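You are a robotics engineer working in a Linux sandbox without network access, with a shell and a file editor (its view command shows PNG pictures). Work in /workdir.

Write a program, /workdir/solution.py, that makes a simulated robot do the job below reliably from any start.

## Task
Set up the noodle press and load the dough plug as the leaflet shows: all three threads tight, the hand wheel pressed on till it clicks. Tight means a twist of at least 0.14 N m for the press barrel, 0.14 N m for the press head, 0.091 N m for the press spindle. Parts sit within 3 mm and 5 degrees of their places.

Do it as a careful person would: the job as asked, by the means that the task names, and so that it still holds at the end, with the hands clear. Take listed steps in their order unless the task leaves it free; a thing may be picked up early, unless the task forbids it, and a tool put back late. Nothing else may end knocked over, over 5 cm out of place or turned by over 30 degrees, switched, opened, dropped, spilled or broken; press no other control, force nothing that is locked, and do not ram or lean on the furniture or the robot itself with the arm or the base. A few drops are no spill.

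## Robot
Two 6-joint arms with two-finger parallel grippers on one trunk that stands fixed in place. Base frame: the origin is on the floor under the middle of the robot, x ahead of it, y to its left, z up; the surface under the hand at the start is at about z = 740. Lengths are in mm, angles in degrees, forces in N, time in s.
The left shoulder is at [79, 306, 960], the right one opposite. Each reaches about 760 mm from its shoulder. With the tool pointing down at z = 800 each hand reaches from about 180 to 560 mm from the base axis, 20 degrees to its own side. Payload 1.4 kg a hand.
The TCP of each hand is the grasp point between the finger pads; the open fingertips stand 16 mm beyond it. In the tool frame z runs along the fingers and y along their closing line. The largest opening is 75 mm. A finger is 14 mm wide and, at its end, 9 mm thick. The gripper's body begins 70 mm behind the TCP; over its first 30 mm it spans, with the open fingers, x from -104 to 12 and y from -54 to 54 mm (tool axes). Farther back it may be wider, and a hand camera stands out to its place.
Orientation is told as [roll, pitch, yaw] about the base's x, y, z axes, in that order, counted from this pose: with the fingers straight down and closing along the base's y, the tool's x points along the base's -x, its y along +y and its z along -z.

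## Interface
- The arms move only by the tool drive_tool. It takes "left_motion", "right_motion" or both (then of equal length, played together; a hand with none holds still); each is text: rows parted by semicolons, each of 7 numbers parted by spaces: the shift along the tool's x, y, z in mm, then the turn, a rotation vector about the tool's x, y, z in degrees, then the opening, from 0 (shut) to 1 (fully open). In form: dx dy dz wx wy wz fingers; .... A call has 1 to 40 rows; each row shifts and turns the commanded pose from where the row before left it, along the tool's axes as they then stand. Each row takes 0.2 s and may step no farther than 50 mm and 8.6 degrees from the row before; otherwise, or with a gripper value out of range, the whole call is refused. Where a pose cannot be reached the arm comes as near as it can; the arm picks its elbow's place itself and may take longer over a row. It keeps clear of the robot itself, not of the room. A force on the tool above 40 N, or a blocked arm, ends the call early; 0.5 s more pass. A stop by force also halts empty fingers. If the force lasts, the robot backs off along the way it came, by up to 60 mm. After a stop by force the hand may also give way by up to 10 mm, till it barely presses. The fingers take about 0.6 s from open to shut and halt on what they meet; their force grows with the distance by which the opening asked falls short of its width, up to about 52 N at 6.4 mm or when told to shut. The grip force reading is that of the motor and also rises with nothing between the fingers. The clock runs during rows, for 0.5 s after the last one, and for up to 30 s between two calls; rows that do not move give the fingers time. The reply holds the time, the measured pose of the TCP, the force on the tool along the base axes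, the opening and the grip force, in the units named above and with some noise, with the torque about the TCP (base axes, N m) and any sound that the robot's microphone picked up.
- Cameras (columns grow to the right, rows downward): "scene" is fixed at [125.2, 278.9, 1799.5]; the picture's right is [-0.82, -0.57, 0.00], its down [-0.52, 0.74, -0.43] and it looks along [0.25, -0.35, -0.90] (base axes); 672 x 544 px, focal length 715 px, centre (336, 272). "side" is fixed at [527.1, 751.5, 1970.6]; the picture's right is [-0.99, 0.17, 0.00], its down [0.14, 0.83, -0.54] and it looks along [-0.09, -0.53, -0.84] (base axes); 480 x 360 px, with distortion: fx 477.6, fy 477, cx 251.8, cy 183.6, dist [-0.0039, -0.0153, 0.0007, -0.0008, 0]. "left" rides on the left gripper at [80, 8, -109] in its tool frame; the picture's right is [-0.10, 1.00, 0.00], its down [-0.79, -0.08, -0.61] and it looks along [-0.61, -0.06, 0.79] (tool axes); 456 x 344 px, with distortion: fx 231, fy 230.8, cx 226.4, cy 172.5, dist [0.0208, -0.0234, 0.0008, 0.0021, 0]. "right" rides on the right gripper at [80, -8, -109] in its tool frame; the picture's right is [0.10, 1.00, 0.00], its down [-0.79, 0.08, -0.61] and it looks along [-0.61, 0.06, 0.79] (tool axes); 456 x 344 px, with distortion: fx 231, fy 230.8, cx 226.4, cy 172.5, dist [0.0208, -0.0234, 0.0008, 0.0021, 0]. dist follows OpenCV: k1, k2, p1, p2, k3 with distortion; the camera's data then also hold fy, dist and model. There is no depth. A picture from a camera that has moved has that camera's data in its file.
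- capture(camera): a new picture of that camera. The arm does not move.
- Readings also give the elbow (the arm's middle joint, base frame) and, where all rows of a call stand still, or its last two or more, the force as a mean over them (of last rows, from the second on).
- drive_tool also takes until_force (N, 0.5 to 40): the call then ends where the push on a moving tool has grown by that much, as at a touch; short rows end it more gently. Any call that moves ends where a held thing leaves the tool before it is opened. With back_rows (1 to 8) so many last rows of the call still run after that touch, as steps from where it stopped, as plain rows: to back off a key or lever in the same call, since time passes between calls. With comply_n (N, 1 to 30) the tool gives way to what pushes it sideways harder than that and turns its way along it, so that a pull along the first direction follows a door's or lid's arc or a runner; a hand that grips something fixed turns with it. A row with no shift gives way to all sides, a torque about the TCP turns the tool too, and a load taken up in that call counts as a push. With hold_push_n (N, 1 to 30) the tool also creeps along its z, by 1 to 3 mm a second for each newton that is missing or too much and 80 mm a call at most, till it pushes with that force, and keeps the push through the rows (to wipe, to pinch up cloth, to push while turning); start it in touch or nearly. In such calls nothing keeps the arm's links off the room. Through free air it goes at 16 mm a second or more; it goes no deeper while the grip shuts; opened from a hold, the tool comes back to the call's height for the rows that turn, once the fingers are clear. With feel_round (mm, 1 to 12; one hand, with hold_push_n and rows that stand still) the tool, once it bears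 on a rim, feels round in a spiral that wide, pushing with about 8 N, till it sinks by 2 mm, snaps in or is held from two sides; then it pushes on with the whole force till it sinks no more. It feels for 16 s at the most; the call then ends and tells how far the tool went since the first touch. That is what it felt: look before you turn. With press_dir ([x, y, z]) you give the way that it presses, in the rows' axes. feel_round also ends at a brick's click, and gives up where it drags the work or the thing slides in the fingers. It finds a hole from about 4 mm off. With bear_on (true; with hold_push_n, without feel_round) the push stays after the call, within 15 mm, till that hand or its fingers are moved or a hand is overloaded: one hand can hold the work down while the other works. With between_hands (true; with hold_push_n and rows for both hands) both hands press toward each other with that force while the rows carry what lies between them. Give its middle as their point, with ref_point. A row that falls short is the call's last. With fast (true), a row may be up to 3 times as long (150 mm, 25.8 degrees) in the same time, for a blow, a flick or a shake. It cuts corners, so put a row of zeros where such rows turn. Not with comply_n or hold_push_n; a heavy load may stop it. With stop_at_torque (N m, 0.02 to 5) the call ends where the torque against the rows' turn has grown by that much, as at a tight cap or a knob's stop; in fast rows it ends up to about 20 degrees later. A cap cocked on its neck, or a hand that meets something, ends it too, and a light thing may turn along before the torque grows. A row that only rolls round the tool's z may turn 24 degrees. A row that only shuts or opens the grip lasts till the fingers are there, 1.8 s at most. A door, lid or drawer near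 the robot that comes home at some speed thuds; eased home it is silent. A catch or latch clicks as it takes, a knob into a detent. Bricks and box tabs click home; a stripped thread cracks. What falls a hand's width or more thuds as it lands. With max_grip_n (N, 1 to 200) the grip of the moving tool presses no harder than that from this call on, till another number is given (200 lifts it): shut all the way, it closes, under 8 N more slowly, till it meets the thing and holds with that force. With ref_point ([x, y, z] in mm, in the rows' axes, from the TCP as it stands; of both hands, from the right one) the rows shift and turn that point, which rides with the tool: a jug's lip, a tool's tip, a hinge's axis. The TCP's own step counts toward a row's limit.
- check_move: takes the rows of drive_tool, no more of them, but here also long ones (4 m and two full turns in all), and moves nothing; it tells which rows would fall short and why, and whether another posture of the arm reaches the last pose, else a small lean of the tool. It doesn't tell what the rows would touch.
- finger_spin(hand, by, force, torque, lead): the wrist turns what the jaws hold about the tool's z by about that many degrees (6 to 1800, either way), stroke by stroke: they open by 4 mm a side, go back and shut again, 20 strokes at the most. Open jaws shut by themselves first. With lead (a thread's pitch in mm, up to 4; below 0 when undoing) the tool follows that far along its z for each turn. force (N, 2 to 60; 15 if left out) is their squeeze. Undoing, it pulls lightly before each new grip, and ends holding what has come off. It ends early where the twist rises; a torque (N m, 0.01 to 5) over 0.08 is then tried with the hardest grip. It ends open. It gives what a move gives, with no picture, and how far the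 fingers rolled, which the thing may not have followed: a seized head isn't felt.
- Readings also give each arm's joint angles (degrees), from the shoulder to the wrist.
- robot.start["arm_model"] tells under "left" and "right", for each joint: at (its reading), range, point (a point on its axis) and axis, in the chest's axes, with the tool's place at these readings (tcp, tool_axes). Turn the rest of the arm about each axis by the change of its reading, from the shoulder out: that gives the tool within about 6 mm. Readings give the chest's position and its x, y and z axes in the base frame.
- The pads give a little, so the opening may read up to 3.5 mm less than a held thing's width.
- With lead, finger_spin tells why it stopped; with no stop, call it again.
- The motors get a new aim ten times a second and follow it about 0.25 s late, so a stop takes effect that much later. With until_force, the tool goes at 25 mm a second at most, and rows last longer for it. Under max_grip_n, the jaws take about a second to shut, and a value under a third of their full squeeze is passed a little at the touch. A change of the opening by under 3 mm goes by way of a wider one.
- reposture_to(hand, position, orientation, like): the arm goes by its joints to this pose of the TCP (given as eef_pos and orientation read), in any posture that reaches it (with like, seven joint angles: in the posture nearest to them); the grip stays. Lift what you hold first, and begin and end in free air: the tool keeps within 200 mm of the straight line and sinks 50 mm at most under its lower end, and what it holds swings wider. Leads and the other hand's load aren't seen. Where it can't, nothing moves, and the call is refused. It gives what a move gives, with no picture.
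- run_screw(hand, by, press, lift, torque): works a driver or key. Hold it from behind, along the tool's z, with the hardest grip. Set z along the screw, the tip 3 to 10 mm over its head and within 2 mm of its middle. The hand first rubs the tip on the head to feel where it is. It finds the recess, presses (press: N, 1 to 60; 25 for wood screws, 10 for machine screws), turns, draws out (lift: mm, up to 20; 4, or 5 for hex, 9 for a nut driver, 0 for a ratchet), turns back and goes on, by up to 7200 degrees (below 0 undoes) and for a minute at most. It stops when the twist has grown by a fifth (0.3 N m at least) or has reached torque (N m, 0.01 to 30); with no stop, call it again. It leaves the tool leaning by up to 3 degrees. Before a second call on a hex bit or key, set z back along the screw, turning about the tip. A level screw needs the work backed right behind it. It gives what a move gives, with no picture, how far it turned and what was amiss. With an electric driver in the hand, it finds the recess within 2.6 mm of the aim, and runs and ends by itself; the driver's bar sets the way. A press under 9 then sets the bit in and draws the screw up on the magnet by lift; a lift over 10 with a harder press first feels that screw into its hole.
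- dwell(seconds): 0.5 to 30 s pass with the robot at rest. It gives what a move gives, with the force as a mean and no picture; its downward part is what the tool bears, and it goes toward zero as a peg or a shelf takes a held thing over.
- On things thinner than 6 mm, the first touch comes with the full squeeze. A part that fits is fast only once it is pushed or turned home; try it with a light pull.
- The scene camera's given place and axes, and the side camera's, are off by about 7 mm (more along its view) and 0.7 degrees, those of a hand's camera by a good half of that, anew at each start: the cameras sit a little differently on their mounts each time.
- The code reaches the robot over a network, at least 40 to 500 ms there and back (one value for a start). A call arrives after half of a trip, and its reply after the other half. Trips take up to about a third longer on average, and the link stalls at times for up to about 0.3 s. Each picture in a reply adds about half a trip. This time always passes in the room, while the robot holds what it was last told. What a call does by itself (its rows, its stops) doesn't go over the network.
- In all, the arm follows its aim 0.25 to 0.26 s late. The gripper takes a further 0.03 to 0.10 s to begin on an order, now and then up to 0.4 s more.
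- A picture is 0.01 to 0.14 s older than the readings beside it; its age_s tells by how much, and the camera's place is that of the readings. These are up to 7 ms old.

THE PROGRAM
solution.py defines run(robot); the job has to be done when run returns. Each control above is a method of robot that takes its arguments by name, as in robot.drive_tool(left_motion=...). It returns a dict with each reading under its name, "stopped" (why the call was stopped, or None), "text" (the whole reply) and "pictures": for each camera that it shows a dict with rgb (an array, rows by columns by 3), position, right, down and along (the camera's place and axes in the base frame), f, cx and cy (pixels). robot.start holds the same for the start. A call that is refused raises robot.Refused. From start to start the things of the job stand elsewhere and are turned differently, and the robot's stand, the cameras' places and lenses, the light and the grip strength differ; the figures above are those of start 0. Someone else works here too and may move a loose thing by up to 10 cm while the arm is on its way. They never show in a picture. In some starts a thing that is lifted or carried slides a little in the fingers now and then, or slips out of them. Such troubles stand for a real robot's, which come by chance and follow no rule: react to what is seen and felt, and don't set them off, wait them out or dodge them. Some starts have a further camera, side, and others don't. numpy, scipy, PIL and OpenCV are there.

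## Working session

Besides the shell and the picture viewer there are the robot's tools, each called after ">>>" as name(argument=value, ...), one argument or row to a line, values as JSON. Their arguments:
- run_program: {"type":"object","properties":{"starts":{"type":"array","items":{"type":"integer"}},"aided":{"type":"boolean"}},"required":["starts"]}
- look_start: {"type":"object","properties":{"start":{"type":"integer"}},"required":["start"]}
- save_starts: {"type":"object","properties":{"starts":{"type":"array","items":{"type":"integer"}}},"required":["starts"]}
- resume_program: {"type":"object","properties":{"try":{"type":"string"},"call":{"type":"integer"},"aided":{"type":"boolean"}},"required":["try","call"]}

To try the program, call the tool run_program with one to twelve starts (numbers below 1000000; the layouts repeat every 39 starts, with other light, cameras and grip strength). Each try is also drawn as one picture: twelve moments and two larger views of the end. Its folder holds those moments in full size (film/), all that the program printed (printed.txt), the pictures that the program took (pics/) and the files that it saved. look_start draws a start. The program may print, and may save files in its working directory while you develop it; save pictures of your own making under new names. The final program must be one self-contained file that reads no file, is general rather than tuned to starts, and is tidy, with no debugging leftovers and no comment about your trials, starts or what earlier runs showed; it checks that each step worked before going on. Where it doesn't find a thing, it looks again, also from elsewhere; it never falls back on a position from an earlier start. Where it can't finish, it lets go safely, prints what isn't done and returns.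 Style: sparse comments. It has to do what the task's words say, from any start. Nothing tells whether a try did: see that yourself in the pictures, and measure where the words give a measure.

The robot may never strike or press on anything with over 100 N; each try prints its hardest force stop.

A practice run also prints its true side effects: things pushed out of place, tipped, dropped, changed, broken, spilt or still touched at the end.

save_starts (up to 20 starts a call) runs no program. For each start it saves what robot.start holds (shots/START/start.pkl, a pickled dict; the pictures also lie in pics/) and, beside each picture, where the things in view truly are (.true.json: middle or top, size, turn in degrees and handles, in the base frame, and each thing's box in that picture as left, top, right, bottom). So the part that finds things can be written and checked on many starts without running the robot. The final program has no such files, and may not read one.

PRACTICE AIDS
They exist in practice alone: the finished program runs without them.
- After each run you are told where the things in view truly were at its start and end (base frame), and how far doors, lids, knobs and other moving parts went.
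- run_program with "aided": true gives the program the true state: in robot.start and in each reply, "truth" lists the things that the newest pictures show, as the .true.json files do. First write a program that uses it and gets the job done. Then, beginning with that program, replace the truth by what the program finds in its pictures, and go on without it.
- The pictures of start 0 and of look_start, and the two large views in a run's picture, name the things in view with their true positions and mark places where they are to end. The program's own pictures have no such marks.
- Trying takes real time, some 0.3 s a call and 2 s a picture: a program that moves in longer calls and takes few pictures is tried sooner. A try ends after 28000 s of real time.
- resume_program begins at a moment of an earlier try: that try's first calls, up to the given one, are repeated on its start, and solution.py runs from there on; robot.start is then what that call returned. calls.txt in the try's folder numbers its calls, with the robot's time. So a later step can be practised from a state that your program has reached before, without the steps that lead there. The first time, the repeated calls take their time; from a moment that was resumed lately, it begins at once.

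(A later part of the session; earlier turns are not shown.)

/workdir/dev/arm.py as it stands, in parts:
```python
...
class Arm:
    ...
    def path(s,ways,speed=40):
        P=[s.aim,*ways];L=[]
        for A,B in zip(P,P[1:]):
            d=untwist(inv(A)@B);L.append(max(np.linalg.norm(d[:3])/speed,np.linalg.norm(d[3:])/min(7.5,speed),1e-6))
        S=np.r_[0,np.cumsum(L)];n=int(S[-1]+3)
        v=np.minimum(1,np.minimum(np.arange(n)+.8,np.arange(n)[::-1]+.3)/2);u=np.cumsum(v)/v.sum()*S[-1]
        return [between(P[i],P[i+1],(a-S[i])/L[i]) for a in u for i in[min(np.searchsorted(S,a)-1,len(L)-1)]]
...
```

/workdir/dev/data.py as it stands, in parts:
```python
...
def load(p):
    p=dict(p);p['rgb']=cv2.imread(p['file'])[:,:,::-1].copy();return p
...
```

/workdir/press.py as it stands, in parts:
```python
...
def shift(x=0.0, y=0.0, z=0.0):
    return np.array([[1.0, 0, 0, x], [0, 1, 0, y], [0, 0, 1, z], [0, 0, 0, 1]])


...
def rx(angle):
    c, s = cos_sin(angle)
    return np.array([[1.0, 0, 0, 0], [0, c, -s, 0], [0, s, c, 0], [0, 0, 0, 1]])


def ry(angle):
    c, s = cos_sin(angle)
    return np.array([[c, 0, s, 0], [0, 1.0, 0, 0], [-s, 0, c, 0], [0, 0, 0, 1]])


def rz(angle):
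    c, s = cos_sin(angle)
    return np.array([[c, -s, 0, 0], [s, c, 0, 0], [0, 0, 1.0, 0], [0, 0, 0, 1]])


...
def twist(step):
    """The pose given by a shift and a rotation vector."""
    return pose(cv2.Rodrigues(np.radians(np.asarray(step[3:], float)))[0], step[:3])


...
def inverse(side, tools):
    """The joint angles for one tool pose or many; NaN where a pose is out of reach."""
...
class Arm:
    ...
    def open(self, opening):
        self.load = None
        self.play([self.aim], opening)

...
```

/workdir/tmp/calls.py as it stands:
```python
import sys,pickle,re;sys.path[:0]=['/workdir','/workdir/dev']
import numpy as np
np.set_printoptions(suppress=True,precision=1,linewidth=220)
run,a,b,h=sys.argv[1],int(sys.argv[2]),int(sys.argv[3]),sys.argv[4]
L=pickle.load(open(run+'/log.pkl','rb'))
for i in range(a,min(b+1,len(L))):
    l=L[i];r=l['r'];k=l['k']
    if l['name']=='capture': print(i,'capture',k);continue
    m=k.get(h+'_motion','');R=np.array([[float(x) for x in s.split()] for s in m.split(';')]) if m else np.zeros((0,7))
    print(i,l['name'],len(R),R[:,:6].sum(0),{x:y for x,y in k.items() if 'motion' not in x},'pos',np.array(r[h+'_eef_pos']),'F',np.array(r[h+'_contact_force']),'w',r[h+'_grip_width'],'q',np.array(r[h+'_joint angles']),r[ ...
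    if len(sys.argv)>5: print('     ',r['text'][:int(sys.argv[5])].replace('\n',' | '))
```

View /workdir/tmp/m.png

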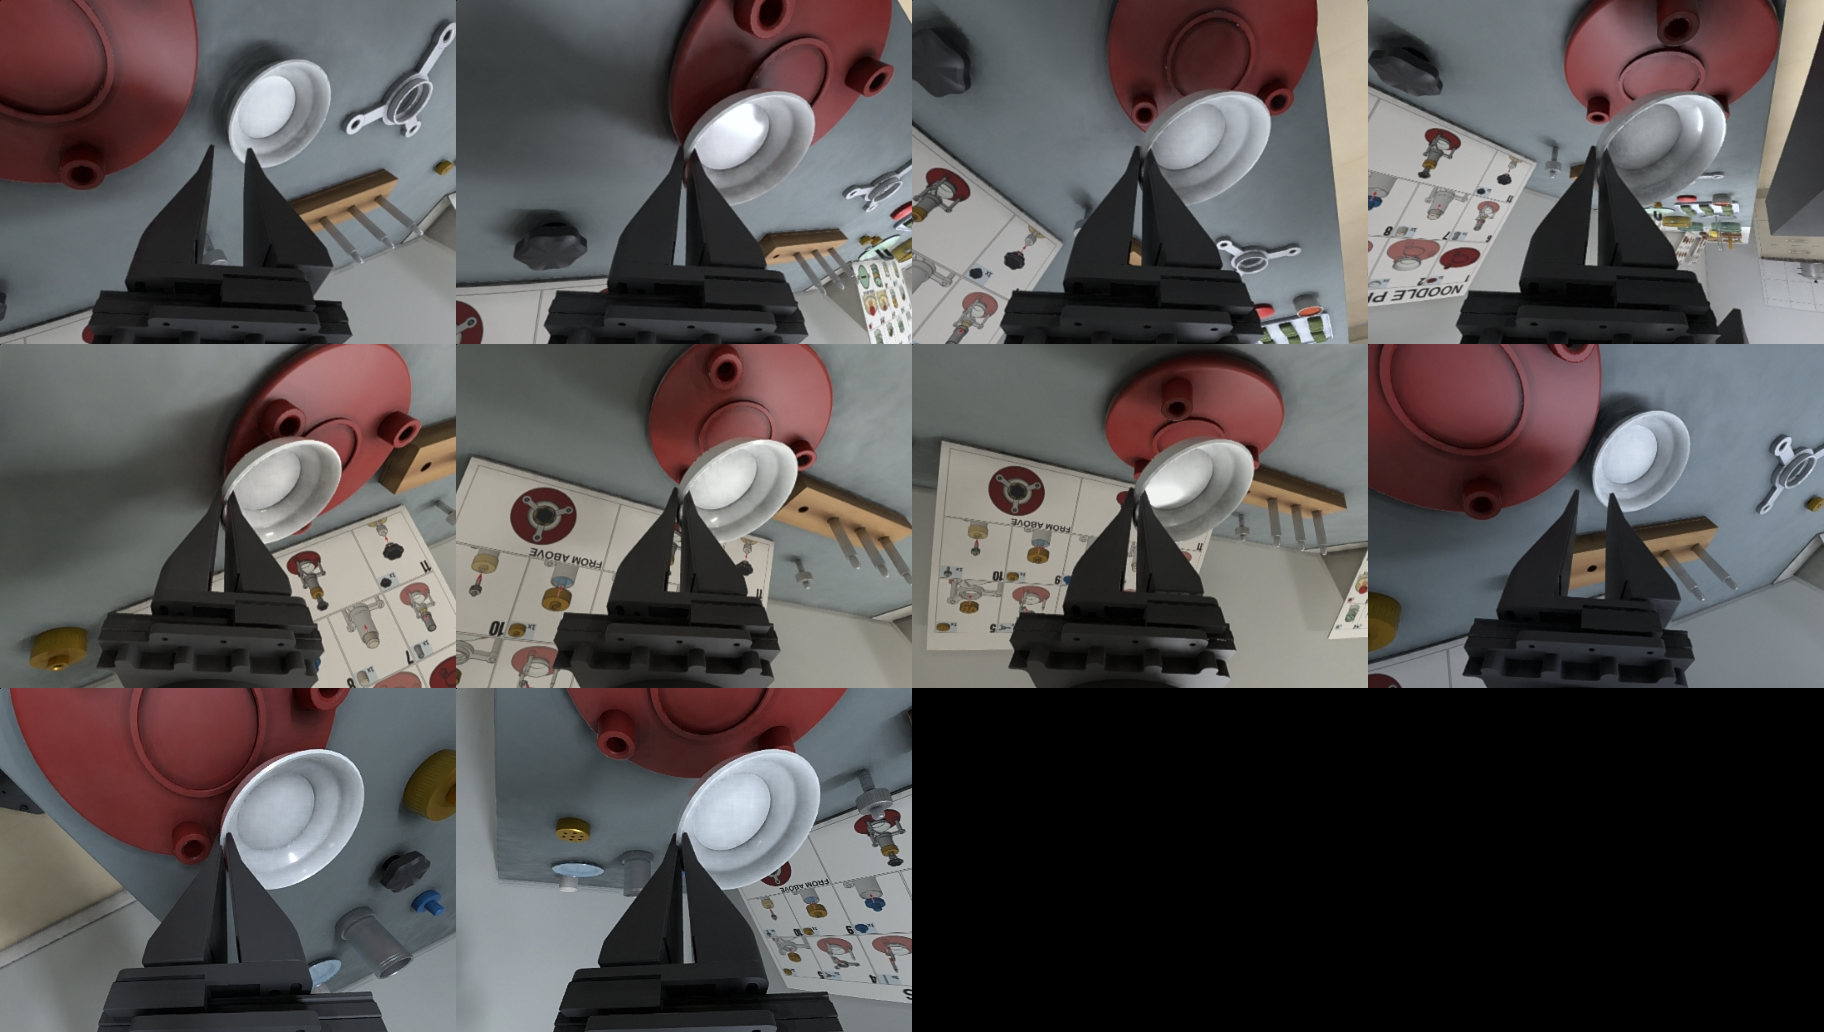

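```bash
cd /workdir; grep -vE '^      ' runs/032_start9/trace.txt | sed -n '33,75p' | cut -c1-200; python tmp/calls.py runs/032_start1 514 520 right;  cat > tmp/pth.py <<'E'
import sys,pickle,re;sys.path[:0]=['/workdir','/workdir/dev']
import numpy as np,press as P
np.set_printoptions(suppress=True,precision=1,linewidth=220)
def rd(r,h):
    a,b,c=r[h+'_orientation'];return P.shift(*r[h+'_eef_pos'])@P.rz(c)@P.ry(b)@P.rx(a)@P.ry(180)
run=sys.argv[1];a,b=int(sys.argv[2]),int(sys.argv[3])
L=pickle.load(open(run+'/log.pkl','rb'));cmd={h:rd(L[0]['r'],h) for h in('left','right')}
for i,l in enumerate(L[:b+1]):
    r=l['r']
    for h in cmd:
        m=l['k'].get(h+'_motion')
        if not m: continue
        for j,s in enumerate(m.split(';')):
            cmd[h]=cmd[h]@P.twist([float(x) for x in s.split()][:6])
            if i>=a: print(i,j+1,h,cmd[h][:3,3],cmd[h][:3,2]*100,P.inverse(1 if h=='left' else -1,cmd[h]))
        if r['stopped']: cmd[h]=rd(r,h)
        if i>=a: print('   at',rd(r,h)[:3,3],[x for x in r['text'].split('\n') if 'reach' in x])
E
python tmp/pth.py runs/032_start1 514 516; python tmp/pth.py runs/032_start13 71 71; grep -l "would meet" runs/032_*/calls.txt
```

```text
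 122  244.0   track cradle True q0.86/493 [494.6 332.4 740.1] y118 l0.3 true[510 326 740] t0 err[-15.3 6.6 0.1]
 125  248.3   track dish True q0.82/203 [399.4 170.1 740.0] y20 l0.1 true[412 166 740] t0 err[-12.6 4.1 -0.0]
 129  254.7   shut F[1 2 0] Mz-0.01 w3.7 z768.6
 129  254.7   take_hold right tilt23 q[44 62 62 36 78 58] left[-0.2 -1.7 -0.4 0.6 0.2 -0.1]
 131  257.1   load q0.80/176 best0.81 of 81  !! slid d [-6.5 0.1 4.8 6.4 6.0 2.7] [388.9 165.0 771.5] y23 l9.5 true[405 163 762] t6 err[-16.1 2.0 9.5]
 131  257.1 put berth [432.3 -116.5 754.0] y116 l0.0
 135  267.9   load q0.83/170 best0.84 of 81   d [0.9 1.0 -1.5 -2.2 -2.1 0.3] [432.2 -115.6 765.9] y26 l3.0 true[443 -118 762] t3 err[-10.8 2.4 3.9]
 135  267.9   track foot False q0.27/362 [432.3 -116.5 740.0] y116 l0.0 true[420 -59 740] t0 err[12.3 -57.5 0.0]
 135  267.9 look_for !! foot
 138  274.9   track foot False q0.26/502 [432.3 -116.5 740.0] y116 l0.0 true[420 -59 740] t0 err[12.3 -57.5 0.0]
 140  278.3   track foot False q0.24/541 [432.3 -116.5 740.0] y116 l0.0 true[420 -59 740] t0 err[12.3 -57.5 0.0]
 142  282.6   track foot False q0.32/564 [432.3 -116.5 740.0] y116 l0.0 true[420 -59 740] t0 err[12.3 -57.5 0.0]
 144  289.9   track foot False q0.27/520 [432.3 -116.5 740.0] y116 l0.0 true[420 -59 740] t0 err[12.3 -57.5 0.0]
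 144  289.9 line_up TROUBLE the foot is not where it was
 144  289.9 put TROUBLE the foot is not where it was
 144  289.9 transfer TROUBLE the foot is not where it was
 144  289.9 recover !! dish true[453 -78 785] t35 err[-12.0 -3.9 37.0]
 145  292.2 put !! halt [190.0 -640.0 740.0] y0 l0.0
 150  306.1   load q0.69/165 best0.73 of 81  !! slid d [1.5 1.0 -1.4 0.5 -0.4 -0.9] [191.3 -642.2 748.4] y-141 l0.6 true[199 -644 747] t1 err[-7.7 1.8 1.4]
 153  311.0   load q0.70/166 best0.72 of 81  !! slid d [3.2 1.6 -1.9 -1.6 -0.2 -2.4] [189.8 -643.8 747.2] y-142 l1.5 true[199 -643 748] t1 err[-9.2 -0.8 -0.8]
 156  315.9   load q0.71/170 best0.72 of 81   d [-1.2 -1.3 1.4 1.7 1.8 -0.3] [191.9 -638.5 751.2] y-140 l2.5 true[200 -639 749] t2 err[-8.1 0.5 2.2]
 163  327.6   load q0.72/167 best0.73 of 81   d [-0.1 -0.1 0.1 0.1 0.1 0.0] [191.7 -639.9 749.9] y-140 l0.3 true[201 -641 749] t1 err[-9.3 1.1 0.9]
 163  327.6   line_up (220, None) tilt22 q[-70 15 143 1 103 98] bias[-0.0 -0.1 -0.4 -0.4 0.0 0.1]
 169  339.3   sink True off[-2.3 6.4 -3.7] F[-1 -1 0] Mz0.03 w3.6 z764.3 true[198 -635 734] t2 err[-10.5 2.1 1.3]
 175  351.3   track dish False q0.16/215 [190.0 -640.0 740.0] y-140 l0.0 true[219 -649 0] t0 err[-29.0 9.0 740.0]
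 175  351.3 look_for !! dish
 177  357.1   track dish False q0.10/201 [190.0 -640.0 740.0] y-140 l0.0 true[219 -649 0] t0 err[-29.0 9.0 740.0]
 179  361.6   track dish False q0.17/203 [190.0 -640.0 740.0] y-140 l0.0 true[219 -649 0] t0 err[-29.0 9.0 740.0]
 181  366.8   track dish False q0.09/203 best0.17 of 2 [190.0 -640.0 740.0] y-140 l0.0 true[219 -649 0] t0 err[-29.0 9.0 740.0]
 183  370.4   track dish False q0.10/215 [190.0 -640.0 740.0] y-140 l0.0 true[219 -649 0] t0 err[-29.0 9.0 740.0]
 183  370.4 search !! dish cpu54
 185  372.8   suspects q0.29/90 best0.30 of 7 [] true[219 -649 0] t0 err[-29.0 9.0 740.0]
 187  377.0   suspects q0.18/89 best0.32 of 7 [] true[219 -649 0] t0 err[-29.0 9.0 740.0]
 189  382.5   suspects q0.75/49 best0.75 of 7 ['[423.0 -477.5 754.1] y0 l0.1', '[542.1 -277.4 766.9] y0 l0.0'] true[219 -649 0] t0 err[-29.0 9.0 740.0]
 193  389.9   suspects q0.64/183 best0.64 of 2 [] true[219 -649 0] t0 err[-29.0 9.0 740.0]
 193  389.9   suspects q0.62/183 best0.62 of 2 [] true[219 -649 0] t0 err[-29.0 9.0 740.0]
 193  389.9   examine q0.40/183 best0.40 of 2 None
 197  399.8   suspects q0.44/221 best0.44 of 4 [] true[219 -649 0] t0 err[-29.0 9.0 740.0]
 197  399.8   suspects q0.41/183 best0.41 of 4 [] true[219 -649 0] t0 err[-29.0 9.0 740.0]
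 197  399.8   examine q0.30/183 best0.30 of 2 None
 199  404.9   suspects q0.66/156 best0.73 of 7 ['[563.9 -303.1 740.5] y0 l0.2', '[424.9 -482.4 752.3] y-0 l0.5'] true[219 -649 0] t0 err[-29.0 9.0 740.0]
 203  412.2   suspects q0.45/221 best0.45 of 3 [] true[219 -649 0] t0 err[-29.0 9.0 740.0]
 203  412.2   suspects q0.43/194 best0.46 of 4 [] true[219 -649 0] t0 err[-29.0 9.0 740.0]
514 drive_tool 10 [-10.4   2.3 -59.1   0.   -0.    0. ] {} pos [ 561.7 -266.5  848.2] F [-2.5  1.  -2.6] w 57.7 q [ 3.  63.4  0.  37.2 70.3 88.2  2.6] 
515 drive_tool 28 [-32.7 412.2 -94.1 -30.5  -3.5 -75.4] {} pos [353.5  -0.  948. ] F [ 2.9 -0.1  0.8] w 57.7 q [ 46.8  30.4   0.   72.4  65.4  84.6 -34. ] 
516 drive_tool 10 [ 0. -0.  0. -0.  0. -0.] {} pos [352.6   0.6 948.1] F [ 1.5 -1.7 -0.4] w 57.7 q [ 46.9  30.3   0.   72.4  65.5  84.4 -34.1] 
517 drive_tool 5 [ 3.  15.1  1.4 -2.8  1.1  0.1] {} pos [347.1   1.3 948.9] F [6.1 1.5 2.8] w 57.7 q [ 47.4  29.9   0.   72.9  65.7  84.1 -33.9] 
518 drive_tool 5 [ 2.2  7.9  1.5 -1.8  0.8  0.2] {} pos [343.6   1.9 949.1] F [6.  1.2 2.5] w 57.7 q [ 47.7  30.    0.   72.6  66.5  83.9 -33.6] 
519 drive_tool 5 [ 2.2  5.8  1.7 -1.4  0.6  0.1] {} pos [341.    2.1 949.5] F [5.8 1.6 3.9] w 57.7 q [ 47.8  29.9   0.   72.7  66.8  83.4 -33.6] 
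520 drive_tool 5 [ 1.8  3.4  1.6 -0.9  0.5  0.1] {} pos [339.3   2.5 949.6] F [ 4.1 -1.3  3.2] w 57.7 q [ 47.8  30.    0.   72.4  67.2  83.  -33.8] 
514 1 right [ 565.4 -262.9  803.1] [ 17.8   4.4 -98.3] [ 3.4 63.5 47.1 59.  88.1  2.5]
514 2 right [ 565.4 -262.9  812. ] [ 17.8   4.4 -98.3] [ 3.4 63.2 45.9 60.6 88.1  2.5]
514 3 right [ 565.4 -262.9  821.8] [ 17.8   4.4 -98.3] [ 3.4 62.8 44.3 62.5 88.1  2.5]
514 4 right [ 565.3 -262.9  831.7] [ 17.8   4.4 -98.3] [ 3.4 62.6 42.4 64.6 88.1  2.5]
514 5 right [ 565.3 -262.9  841.5] [ 17.8   4.4 -98.3] [ 3.4 62.6 40.2 66.8 88.1  2.5]
514 6 right [ 565.2 -262.9  851.3] [ 17.8   4.4 -98.3] [ 3.4 62.7 37.7 69.2 88.1  2.5]
514 7 right [ 565.1 -263.   857.7] [ 17.8   4.4 -98.3] [ 3.4 63.  35.8 70.9 88.1  2.5]
514 8 right [ 565.1 -263.   859.2] [ 17.8   4.4 -98.3] [ 3.4 63.  35.4 71.2 88.1  2.5]
514 9 right [ 565.1 -263.   859.2] [ 17.8   4.4 -98.3] [ 3.4 63.  35.4 71.2 88.1  2.5]
514 10 right [ 565.1 -263.   859.2] [ 17.8   4.4 -98.3] [ 3.4 63.  35.4 71.2 88.1  2.5]
   at [ 561.7 -266.5  848.2] []
515 1 right [ 566.4 -260.1  867.5] [ 19.8   4.7 -97.9] [ 3.7 61.5 36.5 70.5 88.   1.7]
515 2 right [ 568.4 -243.7  880.8] [ 23.    6.1 -97.1] [ 5.6 59.5 37.2 69.7 87.8  0.2]
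515 3 right [ 569.6 -225.4  895.6] [ 26.3   7.9 -96.1] [ 7.6 57.4 38.  68.8 87.5 -1.4]
515 4 right [ 569.7 -207.2  910.5] [ 29.6   9.9 -95. ] [ 9.7 55.3 38.7 68.  87.3 -3.1]
515 5 right [ 568.8 -189.   925.4] [ 32.6  12.1 -93.8] [11.7 53.3 39.5 67.1 87.  -4.7]
515 6 right [ 566.7 -171.   940.4] [ 35.5  14.5 -92.4] [13.8 51.2 40.3 66.3 86.7 -6.3]
515 7 right [ 563.7 -153.2  955.5] [ 38.1  17.2 -90.8] [15.8 49.1 41.  65.4 86.5 -7.9]
515 8 right [ 559.5 -135.6  970.6] [ 40.6  19.9 -89.2] [17.8 47.1 41.8 64.6 86.2 -9.5]
515 9 right [ 554.4 -118.3  985.7] [ 42.8  22.9 -87.4] [ 19.8  45.   42.5  63.7  86.  -11.1]
515 10 right [ 548.3 -101.4 1000.9] [ 44.8  26.  -85.6] [ 21.8  43.   43.2  62.9  85.7 -12.7]
515 11 right [ 541.2  -84.9 1016.1] [ 46.5  29.2 -83.6] [ 23.8  40.9  44.   62.1  85.5 -14.3]
515 12 right [ 536.   -74.4 1026. ] [ 47.5  31.4 -82.2] [ 25.1  39.6  44.5  61.5  85.3 -15.3]
515 13 right [ 534.8  -72.  1028.3] [ 47.8  31.9 -81.9] [ 25.4  39.3  44.6  61.4  85.3 -15.6]
515 14 right [ 528.   -66.8 1024.6] [ 45.9  32.1 -82.8] [ 26.3  38.9  45.6  61.6  85.2 -16.2]
515 15 right [ 512.5  -55.8 1016.4] [ 41.8  32.5 -84.9] [ 28.2  38.2  48.1  62.2  84.9 -17.8]
515 16 right [ 494.3  -44.6 1007.5] [ 37.1  32.5 -87. ] [ 30.4  37.3  50.8  62.8  84.6 -19.5]
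515 17 right [475.5 -34.5 998.8] [ 32.3  32.2 -89. ] [ 32.5  36.4  53.5  63.5  84.4 -21.2]
515 18 right [456.  -25.6 990.2] [ 27.5  31.6 -90.8] [ 34.7  35.6  56.2  64.1  84.1 -22.9]
515 19 right [435.9 -17.8 982. ] [ 22.7  30.6 -92.5] [ 36.9  34.7  59.   64.7  83.8 -24.7]
515 20 right [415.3 -11.4 973.9] [ 17.9  29.1 -94. ] [ 39.2  33.8  61.9  65.4  83.5 -26.5]
515 21 right [394.1  -6.3 966.1] [ 13.1  27.3 -95.3] [ 41.5  32.9  64.7  66.1  83.2 -28.3]
515 22 right [372.6  -2.6 958.5] [  8.5  25.1 -96.4] [ 43.8  31.9  67.6  66.7  82.9 -30.1]
515 23 right [350.8  -0.3 951.3] [  3.9  22.5 -97.4] [ 46.1  31.   70.6  67.4  82.6 -32. ]
515 24 right [336.6   0.3 946.7] [  1.   20.6 -97.8] [ 47.6  30.4  72.5  67.9  82.4 -33.2]
515 25 right [333.3   0.4 945.7] [  0.4  20.1 -97.9] [ 48.   30.3  73.   68.   82.4 -33.5]
515 26 right [333.3   0.4 945.7] [  0.4  20.1 -97.9] [ 48.   30.3  73.   68.   82.4 -33.5]
515 27 right [333.3   0.4 945.7] [  0.4  20.1 -97.9] [ 48.   30.3  73.   68.   82.4 -33.5]
515 28 right [333.3   0.4 945.7] [  0.4  20.1 -97.9] [ 48.   30.3  73.   68.   82.4 -33.5]
   at [353.5   0.  948. ] []
516 1 right [332.5   0.9 945. ] [  0.5  18.6 -98.3] [ 48.4  31.   72.1  68.8  83.1 -32.7]
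516 2 right [334.1  -0.1 946.4] [  0.3  21.7 -97.6] [ 47.7  29.6  73.9  67.2  81.7 -34.3]
516 3 right [332.7   0.8 945.1] [  0.4  18.9 -98.2] [ 48.3  30.8  72.2  68.6  83.  -32.8]
516 4 right [333.8   0.  946.1] [  0.3  21.2 -97.7] [ 47.8  29.8  73.5  67.4  82.  -34. ]
516 5 right [332.9   0.7 945.3] [  0.4  19.4 -98.1] [ 48.2  30.6  72.5  68.4  82.8 -33.1]
516 6 right [333.6   0.2 945.9] [  0.3  20.7 -97.8] [ 47.9  30.   73.3  67.7  82.2 -33.8]
516 7 right [333.2   0.5 945.5] [  0.4  19.8 -98. ] [ 48.1  30.4  72.8  68.1  82.5 -33.3]
516 8 right [333.4   0.3 945.7] [  0.3  20.3 -97.9] [ 48.   30.2  73.   67.9  82.3 -33.6]
516 9 right [333.3   0.4 945.7] [  0.4  20.1 -97.9] [ 48.   30.3  73.   68.   82.4 -33.5]
516 10 right [333.3   0.4 945.7] [  0.4  20.1 -97.9] [ 48.   30.3  73.   68.   82.4 -33.5]
   at [352.6   0.6 948.1] []
71 1 left [ 259.6 -116.   875. ] [ 56.8  11.8 -81.5] [ 71.9  42.6  71.3  61.5 125.2  79.4]
71 2 left [260.8 -98.3 871.5] [ 55.1  11.2 -82.7] [ 70.7  39.7  76.9  58.1 123.8  71.4]
71 3 left [261.9 -77.7 867.6] [ 53.2  10.4 -84. ] [ 69.4  36.4  83.1  54.3 122.3  62.6]
71 4 left [262.7 -56.2 863.6] [ 51.4   9.5 -85.2] [ 68.   33.2  89.3  50.5 120.8  53.7]
71 5 left [263.1 -34.2 859.4] [ 49.7   8.4 -86.4] [ 66.7  29.9  95.5  46.7 119.3  44.9]
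71 6 left [263.1 -11.7 855. ] [ 48.    7.3 -87.4] [ 65.3  26.7 101.7  42.9 117.8  36. ]
71 7 left [262.7  11.  850.3] [ 46.3   6.  -88.4] [ 64.   23.4 107.9  39.1 116.3  27.2]
71 8 left [261.7  33.8 845.3] [ 44.8   4.7 -89.3] [ 62.7  20.2 114.1  35.4 114.8  18.3]
71 9 left [260.3  56.5 839.9] [ 43.3   3.2 -90.1] [ 61.3  16.9 120.2  31.6 113.3   9.5]
71 10 left [258.2  78.9 834.2] [ 41.9   1.7 -90.8] [ 60.   13.7 126.4  27.8 111.8   0.7]
71 11 left [255.4 100.7 828.1] [ 40.5   0.1 -91.4] [ 58.7  10.5 132.6  24.  110.3  -8.1]
71 12 left [251.9 122.  821.6] [ 39.3  -1.6 -91.9] [ 57.4   7.2 138.7  20.2 108.8 -16.9]
71 13 left [247.6 142.5 814.8] [ 38.1  -3.4 -92.4] [ 56.    4.  144.9  16.5 107.3 -25.7]
71 14 left [244.3 155.3 810.2] [ 37.4  -4.6 -92.6] [ 55.2   1.9 148.9  14.  106.3 -31.4]
71 15 left [243.5 158.2 809.1] [ 37.3  -4.9 -92.7] [ 55.    1.4 149.8  13.5 106.1 -32.7]
71 16 left [243.5 158.2 809.1] [ 37.3  -4.9 -92.7] [ 55.    1.4 149.8  13.5 106.1 -32.7]
71 17 left [243.5 158.2 809.1] [ 37.3  -4.9 -92.7] [ 55.    1.4 149.8  13.5 106.1 -32.7]
71 18 left [243.5 158.2 809.1] [ 37.3  -4.9 -92.7] [ 55.    1.4 149.8  13.5 106.1 -32.7]
   at [247.5 138.7 817. ] ["left hand out of reach, approached as far as the arm can: row 13 (row 13: the arm would meet the robot's body; short by 4.0 mm and 1.0 degrees)"]
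```

```bash
cd /workdir && wc -l src/*.py && cat src/a_geometry.py src/b_shapes.py src/c_vision.py
```

```text
  112 src/a_geometry.py
  122 src/b_shapes.py
  217 src/c_vision.py
  258 src/d_arm.py
  179 src/e_scene.py
  307 src/f_finding.py
  191 src/g_plan.py
  390 src/h_job.py
 1776 total
"""Sets up the noodle press and loads the dough plug, guided by the two hand cameras.

Poses are 4x4 matrices in the base frame. Lengths are in mm, angles in degrees.
"""
import functools
import itertools
import math
from dataclasses import dataclass

import cv2
import numpy as np
from scipy.ndimage import gaussian_filter, maximum_filter
from scipy.signal import fftconvolve
from scipy.sparse.csgraph import dijkstra

TABLE = 740.0


class Trouble(Exception):
    """A step did not work out."""


# Geometry

def shift(x=0.0, y=0.0, z=0.0):
    return np.array([[1.0, 0, 0, x], [0, 1, 0, y], [0, 0, 1, z], [0, 0, 0, 1]])


def cos_sin(angle):
    return math.cos(math.radians(angle)), math.sin(math.radians(angle))


def rx(angle):
    c, s = cos_sin(angle)
    return np.array([[1.0, 0, 0, 0], [0, c, -s, 0], [0, s, c, 0], [0, 0, 0, 1]])


def ry(angle):
    c, s = cos_sin(angle)
    return np.array([[c, 0, s, 0], [0, 1.0, 0, 0], [-s, 0, c, 0], [0, 0, 0, 1]])


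def rz(angle):
    c, s = cos_sin(angle)
    return np.array([[c, -s, 0, 0], [s, c, 0, 0], [0, 0, 1.0, 0], [0, 0, 0, 1]])


def pose(axes, origin):
    result = shift(*origin)
    result[:3, :3] = axes
    return result


def inv(a):
    return pose(a[:3, :3].T, -a[:3, :3].T @ a[:3, 3])


def apply(a, points):
    return np.asarray(points) @ a[:3, :3].T + a[:3, 3]


def twist(step):
    """The pose given by a shift and a rotation vector."""
    return pose(cv2.Rodrigues(np.radians(np.asarray(step[3:], float)))[0], step[:3])


def untwist(a):
    return np.concatenate([a[:3, 3], np.degrees(cv2.Rodrigues(a[:3, :3])[0].ravel())])


def blend(a, b, share):
    return a @ twist(share * untwist(inv(a) @ b))


def norm(v):
    return np.linalg.norm(v, axis=-1)


def unit(v):
    return v / (norm(v)[..., None] + 1e-12)


def angle_of(x, y):
    return math.degrees(math.atan2(y, x))


def heading(a):
    return angle_of(a[0, 0], a[1, 0])


def lean(a):
    return angle_of(a[2, 2], norm(a[:2, 2]))


def upright(a):
    return shift(*a[:3, 3]) @ rz(heading(a))


def apart(a, b):
    return norm(a[:2, 3] - b[:2, 3])


def circle(radius, count, phase=0.0):
    angles = np.radians(phase + np.arange(count) * 360 / count)
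    return np.c_[radius * np.cos(angles), radius * np.sin(angles)]


def hand(yaw, tilt=0.0, roll=0.0):
    """Fingers down, then tilted so that they point a little toward yaw."""
    return rz(yaw) @ ry(-tilt) @ rx(roll) @ ry(180)


# Shapes

SOFT = "soft"


class Shape:
    """Turned bodies (x, y, profile) and flat slabs (outline, bottom, top).

    A profile runs up the outside and down the inside as (r, z); a SOFT corner shows no edge.
    """

    def __init__(self, bodies, slabs=(), posts=(), period=0):
        self.period = period
        self.slabs = [(np.array(outline, float), low, high) for outline, low, high in slabs]
        self.cones = np.array([[x, y, *a[:2], *b[:2]]
                               for x, y, profile in bodies for a, b in zip(profile, profile[1:])], float)
        rows = []
        for x, y, profile in bodies:
            for r, z in (corner for corner in profile if len(corner) == 2 and corner[0] > 0):
                rows += [[x + r * c, y + r * s, z, -s, c, 0, 0, 0, 0]
                         for c, s in circle(1, int(np.clip(r * 2.5, 16, 130)), 1)]
        for outline, low, high in self.slabs:
            for a, b in zip(outline, np.roll(outline, -1, 0)):
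                count, (c, s) = int(norm(b - a) / 3) + 1, unit(b - a)
                for x, y in a + (b - a) * (np.arange(count)[:, None] + 0.5) / count:
                    rows += [[x, y, high, c, s, 0, -s, c, 0], [x, y, low, c, s, 0, s, -c, 0]]
        self.points, self.tangents, self.facing = np.hsplit(np.array(rows), 3)
        rising = self.cones[self.cones[:, 5] > self.cones[:, 3]]
        self.flanks = np.array([[*cone, (i + 0.5) / count, side] for cone in rising
                                for count in [int((cone[5] - cone[3]) / 2)]
                                for i in range(count) for side in (1, -1)])
        self.posts = np.array([[x, y, max(r0, r1), z0, z1] for x, y, r0, z0, r1, z1 in rising] + list(posts))
        self.height = self.posts[:, 4].max()
        self.radius = (norm(self.posts[:, :2]) + self.posts[:, 2]).max()
        self.hull = np.array([[x + u, y + v, z] for x, y, r, *levels in self.posts
                              for u, v in circle(r, int(r / 4) + 3) for z in levels])

    def resting(self, tilt):
        """The pose in which the shape lies on the ground at this tilt, with its middle over the origin."""
        tilted = ry(tilt) @ shift(z=-self.height / 2)
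        return shift(z=-apply(tilted, self.hull)[:, 2].min()) @ tilted

    def edges(self, eye):
        """Points and tangents of the corners and of the outline as seen from the eye."""
        x, y, r0, z0, r1, z1, share, side = self.flanks.T
        r, z = r0 + (r1 - r0) * share, z0 + (z1 - z0) * share
        graze = (r + (r1 - r0) / (z1 - z0) * (eye[2] - z)) / np.hypot(eye[0] - x, eye[1] - y)
        a = np.arctan2(eye[1] - y, eye[0] - x) + side * np.arccos(np.clip(graze, -1, 1))
        points = np.c_[x + r * np.cos(a), y + r * np.sin(a), z]
        tangents = unit(np.c_[(r1 - r0) * np.cos(a), (r1 - r0) * np.sin(a), z1 - z0])
        shown = np.r_[((eye - self.points) * self.facing).sum(1) >= 0, abs(graze) < 0.9]
        return np.vstack([self.points, points])[shown], np.vstack([self.tangents, tangents])[shown]

    def hides(self, points, eye, near=0.6):
        """Which of the points the shape hides from the eye."""
        rays = unit(eye - points)
        x, y, r0, z0, r1, z1 = self.cones.T
        px, py, pz = points[:, :1] - x, points[:, 1:2] - y, points[:, 2:]
        dx, dy, dz = np.hsplit(rays, 3)
        flat = z0 == z1
        slope = (r1 - r0) / np.where(flat, 1, z1 - z0)
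        r = r0 + slope * (pz - z0)
        a, b = dx * dx + dy * dy - (slope * dz) ** 2, px * dx + py * dy - r * slope * dz
        with np.errstate(all="ignore"):
            root = np.sqrt(b * b - a * (px * px + py * py - r * r))
            t = (z0 - pz) / dz
            r = np.hypot(px + t * dx, py + t * dy)
            hit = flat & (t > near) & ((r - r0) * (r - r1) <= 0)
            for t in ((root - b) / a, (-root - b) / a):
                hit |= ~flat & (t > near) & ((pz + t * dz - z0) * (pz + t * dz - z1) <= 0)
            hit = hit.any(1)
            for outline, _, high in self.slabs:
                t = (high - points[:, 2]) / rays[:, 2]
                p = (points + t[:, None] * rays)[:, None, :2] - outline
                e = np.roll(outline, -1, 0) - outline
                crossed = (p[..., 1] * (p[..., 1] - e[:, 1]) < 0) & (p[..., 0] < e[:, 0] * p[..., 1] / e[:, 1])
                hit |= (t > near) & (crossed.sum(1) % 2 == 1)
        return hit


def turned(*profile):
    return Shape([(0, 0, profile)])


def box(x0, x1, half):
    return np.array([[x0, -half], [x1, -half], [x1, half], [x0, half]], float)


SOCKETS = circle(66, 3)
RACK_HOLES = np.array([[-75, 0], [-25, 0], [25, 0], [75, 0]])
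SHAPES = {
    "foot": Shape(
        [(0, 0, [(85, 0, SOFT), (85, 12), (83, 14), (36, 14), (36, 18), (32.5, 18), (32.5, 14), (0, 14)])]
        + [(x, y, [(11.7, 14), (11.7, 32), (7.8, 32, SOFT), (6.3, 30.6), (6.3, 14, SOFT)]) for x, y in SOCKETS],
        period=120),
    "dish": turned((31, 0), (45.5, 27.7), (28, 5.4), (0, 5.4)),
    "leg": turned((0, 0), (6, 0), (6, 76), (4.4, 76, SOFT), (4.4, 83, SOFT), (2, 89), (0, 89)),
    "cradle": Shape(
        [(0, 0, [(30, 0), (30, 8), (24.8, 8, SOFT), (24.8, 17), (21.5, 17), (21.5, 7.5, SOFT), (16.8, 7.5),
                 (16.8, 0, SOFT)])]
        + [(x, y, [(12, 0), (12, 8), (4.9, 8), (4.9, 0, SOFT)]) for x, y in SOCKETS],
        [(box(28, 58, 8) @ rz(angle)[:2, :2], 0, 8) for angle in (0, 120, 240)],
        [(x, y, 11, 0, 8) for x, y in circle(42, 3)], period=120),
    "die": turned((0, 0), (20, 0, SOFT), (21, 1), (21, 17), (20, 18, SOFT), (0, 18)),
    "barrel": turned((29, 0), (29, 15), (24.5, 15), (24.5, 77), (21.6, 77), (21.6, 5, SOFT)),
    "plug": turned((0, 0), (17, 0, SOFT), (19, 4), (19, 36), (15, 40), (0, 40)),
    "piston": turned((0, 0), (21, 0), (21, 11), (9, 11), (9, 28.5), (0, 30)),
    "head": turned((29, 0), (29, 24.2), (11, 24.2), (11, 34), (6.4, 34), (5.1, 32.5), (5.1, 20, SOFT)),
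    "spindle": turned((0, 0), (4.6, 0), (4.6, 29, SOFT), (13, 29), (13, 43), (4.45, 43), (4.45, 51, SOFT),
                      (3.2, 55), (0, 55)),
    "wheel": Shape(
        [(0, 0, [(10, 0, SOFT), (10, 14, SOFT)])],
        [(circle(1, 48) * (26.3 - 2 * np.cos(np.arange(48) * np.pi / 4))[:, None], 14.15, 22.55)],
        [(0, 0, 28, 14, 27)], period=60),
    "rack": Shape(
        [(x, y, [(6.5, 20, SOFT), (7, 26)]) for x, y in RACK_HOLES], [(box(-100.5, 100.5, 30.3), 0, 26)],
        [(x, 0, 32, 0, 26) for x in range(-72, 73, 24)] + [(x, y, 9, 0, 26) for x, y in box(-93, 93, 23)],
        period=180),
    "saucer": turned((30, 0, SOFT), (50, 14), (32, 4, SOFT), (0, 4)),
}


# Vision

FINGER_CORNERS = np.array([
    [[-43.8, 2.1, -30.1], [-8.75, 0.2, 10.45], [4.55, 0.8, 16.35], [7.4, 2.6, 12.8], [8.15, 7.05, -15.05],
     [7.6, 22.95, -51.55], [3.95, 25.65, -69.25]],
    [[-53.8, 1.85, -42.25], [-6.9, -0.85, 11.9], [4.7, 0.05, 16.0], [7.8, 1.35, 12.2], [8.05, 5.95, -14.6],
     [8.25, 23.2, -56.2], [6.65, 24.55, -64.75]]])
PALM_CORNERS = np.array([[9, -57, -67], [9, 57, -67]])


class Fingers:
    """The outline of the fingers in their hand's picture, in the tool frame."""

    def __init__(self, side, width):
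        self.corners = (FINGER_CORNERS + [0, width / 2, 0]) * [[[1, side, 1]], [[1, -side, 1]]]
        self.rows = np.array([[*point, *unit(b - a)] for finger in self.corners
                              for a, b, count in zip(finger, finger[1:], (22, 7, 2, 10, 30, 12))
                              for point in a + (b - a) * np.linspace(0.1, 0.9, count)[:, None]])

    def edges(self, _eye):
        return self.rows[:, :3], self.rows[:, 3:]

    def hides(self, points, _eye):
        return np.zeros(len(points), bool)


@dataclass
class Fit:
    """A shape's pose in the camera frame, how sure it is, and how much of the outline was met."""
    pose: np.ndarray
    information: np.ndarray
    quality: float = 0.0
    count: int = 0

    def merit(self):
        return self.quality * min(1, self.count / 30)


def camera_pose(picture):
    u, _, vt = np.linalg.svd(np.c_[picture["right"], picture["down"], picture["along"]])
    return pose(u @ vt, picture["position"])


def certainty(*spreads):
    return np.diag(1 / np.array(spreads, float) ** 2)


def hinged(information, joint):
    """Information about a pose, from that about a frame in which it stands at joint."""
    axes = joint[:3, :3]
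    carried = np.block([[axes, np.radians(np.cross(joint[:3, 3], axes.T).T)], [0 * axes, axes]])
    return carried.T @ information @ carried


def edge_map(image):
    """The edges of an image as complex numbers of twice their angle, at most 1 strong."""
    slope = (cv2.Sobel(image, -1, 1, 0) + 1j * cv2.Sobel(image, -1, 0, 1)) / 8
    edge = (slope * slope).sum(2)
    return edge / (abs(edge) + 3 * np.sqrt(abs(edge)) + 6)


class View:
    """One picture of a hand camera."""

    def __init__(self, arm, picture):
        self.arm, self.rgb = arm, picture["rgb"]
        self.joints = inverse(arm.side, camera_pose(picture) @ inv(arm.given_mount))
        self.fingers = Fingers(arm.side, arm.width())
        self.focal = np.array([picture["f"], picture.get("fy", picture["f"])])
        self.centre = np.array([picture["cx"], picture["cy"]])
        self.distortion = np.array(picture.get("dist", np.zeros(5)), float)
        self.size = np.array(self.rgb.shape[1::-1])
        self.image = cv2.GaussianBlur(np.sqrt(self.rgb.astype(np.float32) + 8) * 20, (0, 0), 0.6)
        self.mask_fingers()

    @property
    def pose(self):
        return self.arm.tool(self.joints) @ self.arm.mount

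    def mask_fingers(self):
        mask = np.zeros(self.rgb.shape[:2], np.uint8)
        for corners in (*self.fingers.corners, PALM_CORNERS):
            top = self.project(apply(inv(self.arm.mount), corners))
            outline = np.vstack([top, [[top[-1, 0], len(mask)], [top[0, 0], len(mask)]]])
            cv2.fillPoly(mask, [np.round(outline).astype(np.int32)], 1)
        self.mask = cv2.dilate(mask, np.ones((5, 5), np.uint8))

    def project(self, points):
        p = points[..., :2] / np.maximum(points[..., 2:], 1)
        r = np.minimum((p * p).sum(-1, keepdims=True), 2.5)
        k1, k2, p1, p2, k3 = self.distortion[:5]
        p = p * (1 + r * (k1 + r * (k2 + r * k3))) + 2 * p[..., :1] * p[..., 1:] * [p1, p2] + (r + 2 * p * p) * [p2, p1]
        return p * self.focal + self.centre

    def outline(self, shape, at, others=()):
        """The visible edge points of a shape at a pose in the camera frame, their pixels and normals."""
        eye = inv(at)[:3, 3]
        points, tangents = shape.edges(eye)
        seen = apply(at, points)
        pixels = self.project(seen)
        shown = ((pixels > 3) & (pixels < self.size - 4)).all(1) & (seen[:, 2] > 20)
        if shape is not self.fingers:
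            u, v = np.round(pixels[shown]).astype(int).T
            shown[shown] = (self.mask[v, u] == 0) | (apply(self.arm.mount, seen[shown])[:, 0] > 11)
        shown[shown] = ~shape.hides(points[shown], eye)
        for other, place in others:
            back = inv(place)
            shown[shown] = ~other.hides(apply(back, seen[shown]), back[:3, 3], 1.5)
        along = self.project(seen[shown] + 0.1 * tangents[shown] @ at[:3, :3].T) - pixels[shown]
        return points[shown], pixels[shown], unit(along)[:, ::-1] * [1, -1]

    def crossings(self, pixels, normals, reach):
        """Offsets and strengths of the picture's edges along the normals."""
        steps = np.arange(-reach - 1, reach + 1.1, 0.5)
        line, along = pixels[:, None] + steps[:, None] * normals[:, None], normals[:, None, ::-1] * [1, -1]
        colours = sum(cv2.remap(self.image, np.float32(line + k * along), None, cv2.INTER_CUBIC,
                                borderMode=cv2.BORDER_REPLICATE) for k in (-1.2, 0, 1.2)) / 3
        change = norm(colours[:, 2:] - colours[:, :-2])
        before, here, after = change[:, :-2], change[:, 1:-1], change[:, 2:]
        peak = (here > before) & (here >= after)
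        offsets = steps[2:-2] + 0.25 * peak * (before - after) / np.where(peak, before - 2 * here + after, -1)
        return offsets, peak * here ** 2 / (here ** 2 + 25) * np.sqrt(here / (here + 20))

    def fit(self, shape, expected, prior, others=(), start=None, widest=3):
        """Moves a shape's outline onto the edges of the picture, from so many pixels away."""
        at = expected if start is None else start
        for width in (width for width in (7, 5, 4, 3, 2, 1.3, 0.9, 0.7) if width <= widest):
            points, pixels, normals = self.outline(shape, at, others)
            if len(points) < 8:
                return Fit(expected, np.zeros((6, 6)))
            offsets, strengths = self.crossings(pixels, normals, int(2.5 * width + 1.5))
            seen = apply(at, points)
            slopes = np.stack([((self.project(seen + 0.1 * axis) - pixels) * normals).sum(1) * 10
                               for axis in at[:3, :3].T], 1)
            jacobian = np.c_[slopes, np.radians(np.cross(points, slopes))]
            pull, step = prior @ untwist(inv(expected) @ at), np.zeros(6)
            for _ in range(5):
                likely = strengths * np.exp(-0.5 * ((offsets - (jacobian @ step)[:, None]) / width) ** 2)
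                total = likely.sum(1) + 1e-12
                met = total / (total + 0.08)
                weighted = jacobian.T * met / max(width, 1) ** 2
                information = weighted @ jacobian
                step = np.linalg.solve(information + prior, weighted @ ((likely * offsets).sum(1) / total) - pull)
            at = at @ twist(step)
        return Fit(at, information, met.mean(), len(points))

    def scan(self, shape, tilt, spots):
        """Tries a shape at rest on each spot, turned every way. Gives the likeliest poses."""
        back, rest, found = inv(self.pose), shape.resting(tilt), []
        edges = gaussian_filter(edge_map(self.image) * (1 - self.mask), 1.0)
        busy = maximum_filter(abs(edges), 15) > 0.2

        def sample(image, seen):
            u, v = np.moveaxis(np.clip(self.project(seen) + 0.5, 0, self.size - 1).astype(int), -1, 0)
            return image[v, u]

        middles = apply(back, spots + apply(rest, [0, 0, shape.height / 2]))
        spots = spots[sample(busy, middles) & (abs(self.project(middles) - self.size / 2) < self.size / 2).all(1)]
        tiles = np.unique(spots // [48, 48, 1], axis=0, return_inverse=True)[1].ravel()
        for tile in (spots[tiles == index] for index in set(tiles)):
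            for yaw in np.arange(0, 360 if tilt % 180 else shape.period or 1, 10):
                at = back @ shift(*tile.mean(0)) @ rz(yaw) @ rest
                points, _, normals = self.outline(shape, at)
                if len(points) > 20:
                    some = np.linspace(0, len(points) - 1, 60).astype(int)
                    seen = apply(at, points[some]) + ((tile - tile.mean(0)) @ back[:3, :3].T)[:, None]
                    scores = (sample(edges, seen) @ (normals[some] @ [1, -1j]) ** 2).real
                    found.append((scores.max(), shift(*tile[scores.argmax()]) @ rz(yaw) @ rest))
        best = []
        for _, place in sorted(found, key=lambda option: -option[0])[:60]:
            if all(norm(untwist(inv(other) @ place)) > 25 for other in best):
                best.append(place)
        return best[:6]


class Chart:
    """A top view of part of the table, merged from pictures at any height above it."""
    CELL = 2.5

    def __init__(self, views, low, high):
        self.views, self.layers = views, {}
        self.grid = np.stack(np.meshgrid(*[np.arange(a, b, self.CELL) for a, b in zip(low, high)]), -1)

    def layer(self, height):
        """Edges, colours and how well each cell was seen."""
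        if height not in self.layers:
            edges, colours, total = 0, 0, 1e-6
            for view in self.views:
                back = inv(view.pose)
                seen = self.grid @ back[:3, :2].T + apply(back, [0, 0, TABLE + height])
                pixels = np.float32(view.project(seen))
                image = cv2.remap(view.image, pixels, None, cv2.INTER_LINEAR, borderMode=cv2.BORDER_REPLICATE)
                shown = cv2.erode(cv2.remap(1 - view.mask, pixels, None, cv2.INTER_NEAREST), np.ones((3, 3)))
                weight = np.float32(shown * (seen[..., 2] > 20) * (300 / norm(seen)) ** 4)
                edges = edges + weight * edge_map(image)
                colours = colours + weight[..., None] * 2 * np.log(image / view.arm.table_colour)
                total = total + weight
            self.layers[height] = edges / total, colours / total[..., None], total
        return self.layers[height]

    def gather(self, values, points, weights):
        """For each cell, the weighted sum of the values at these offsets from it."""
        cells = np.round(np.asarray(points) / self.CELL).astype(int)
        half = abs(cells).max()
        kernel = np.zeros((2 * half + 1, 2 * half + 1), np.result_type(weights, np.float32))
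        np.add.at(kernel, (half - cells[:, 1], half - cells[:, 0]), weights)
        return fftconvolve(values, kernel, "same").real

    def peaks(self, score, count, spacing):
        found, score = [], score.copy()
        for _ in range(count):
            cell = np.unravel_index(score.argmax(), score.shape)
            found.append(cell)
            score[norm(self.grid - self.grid[cell]) < spacing] = -np.inf
        return found
```

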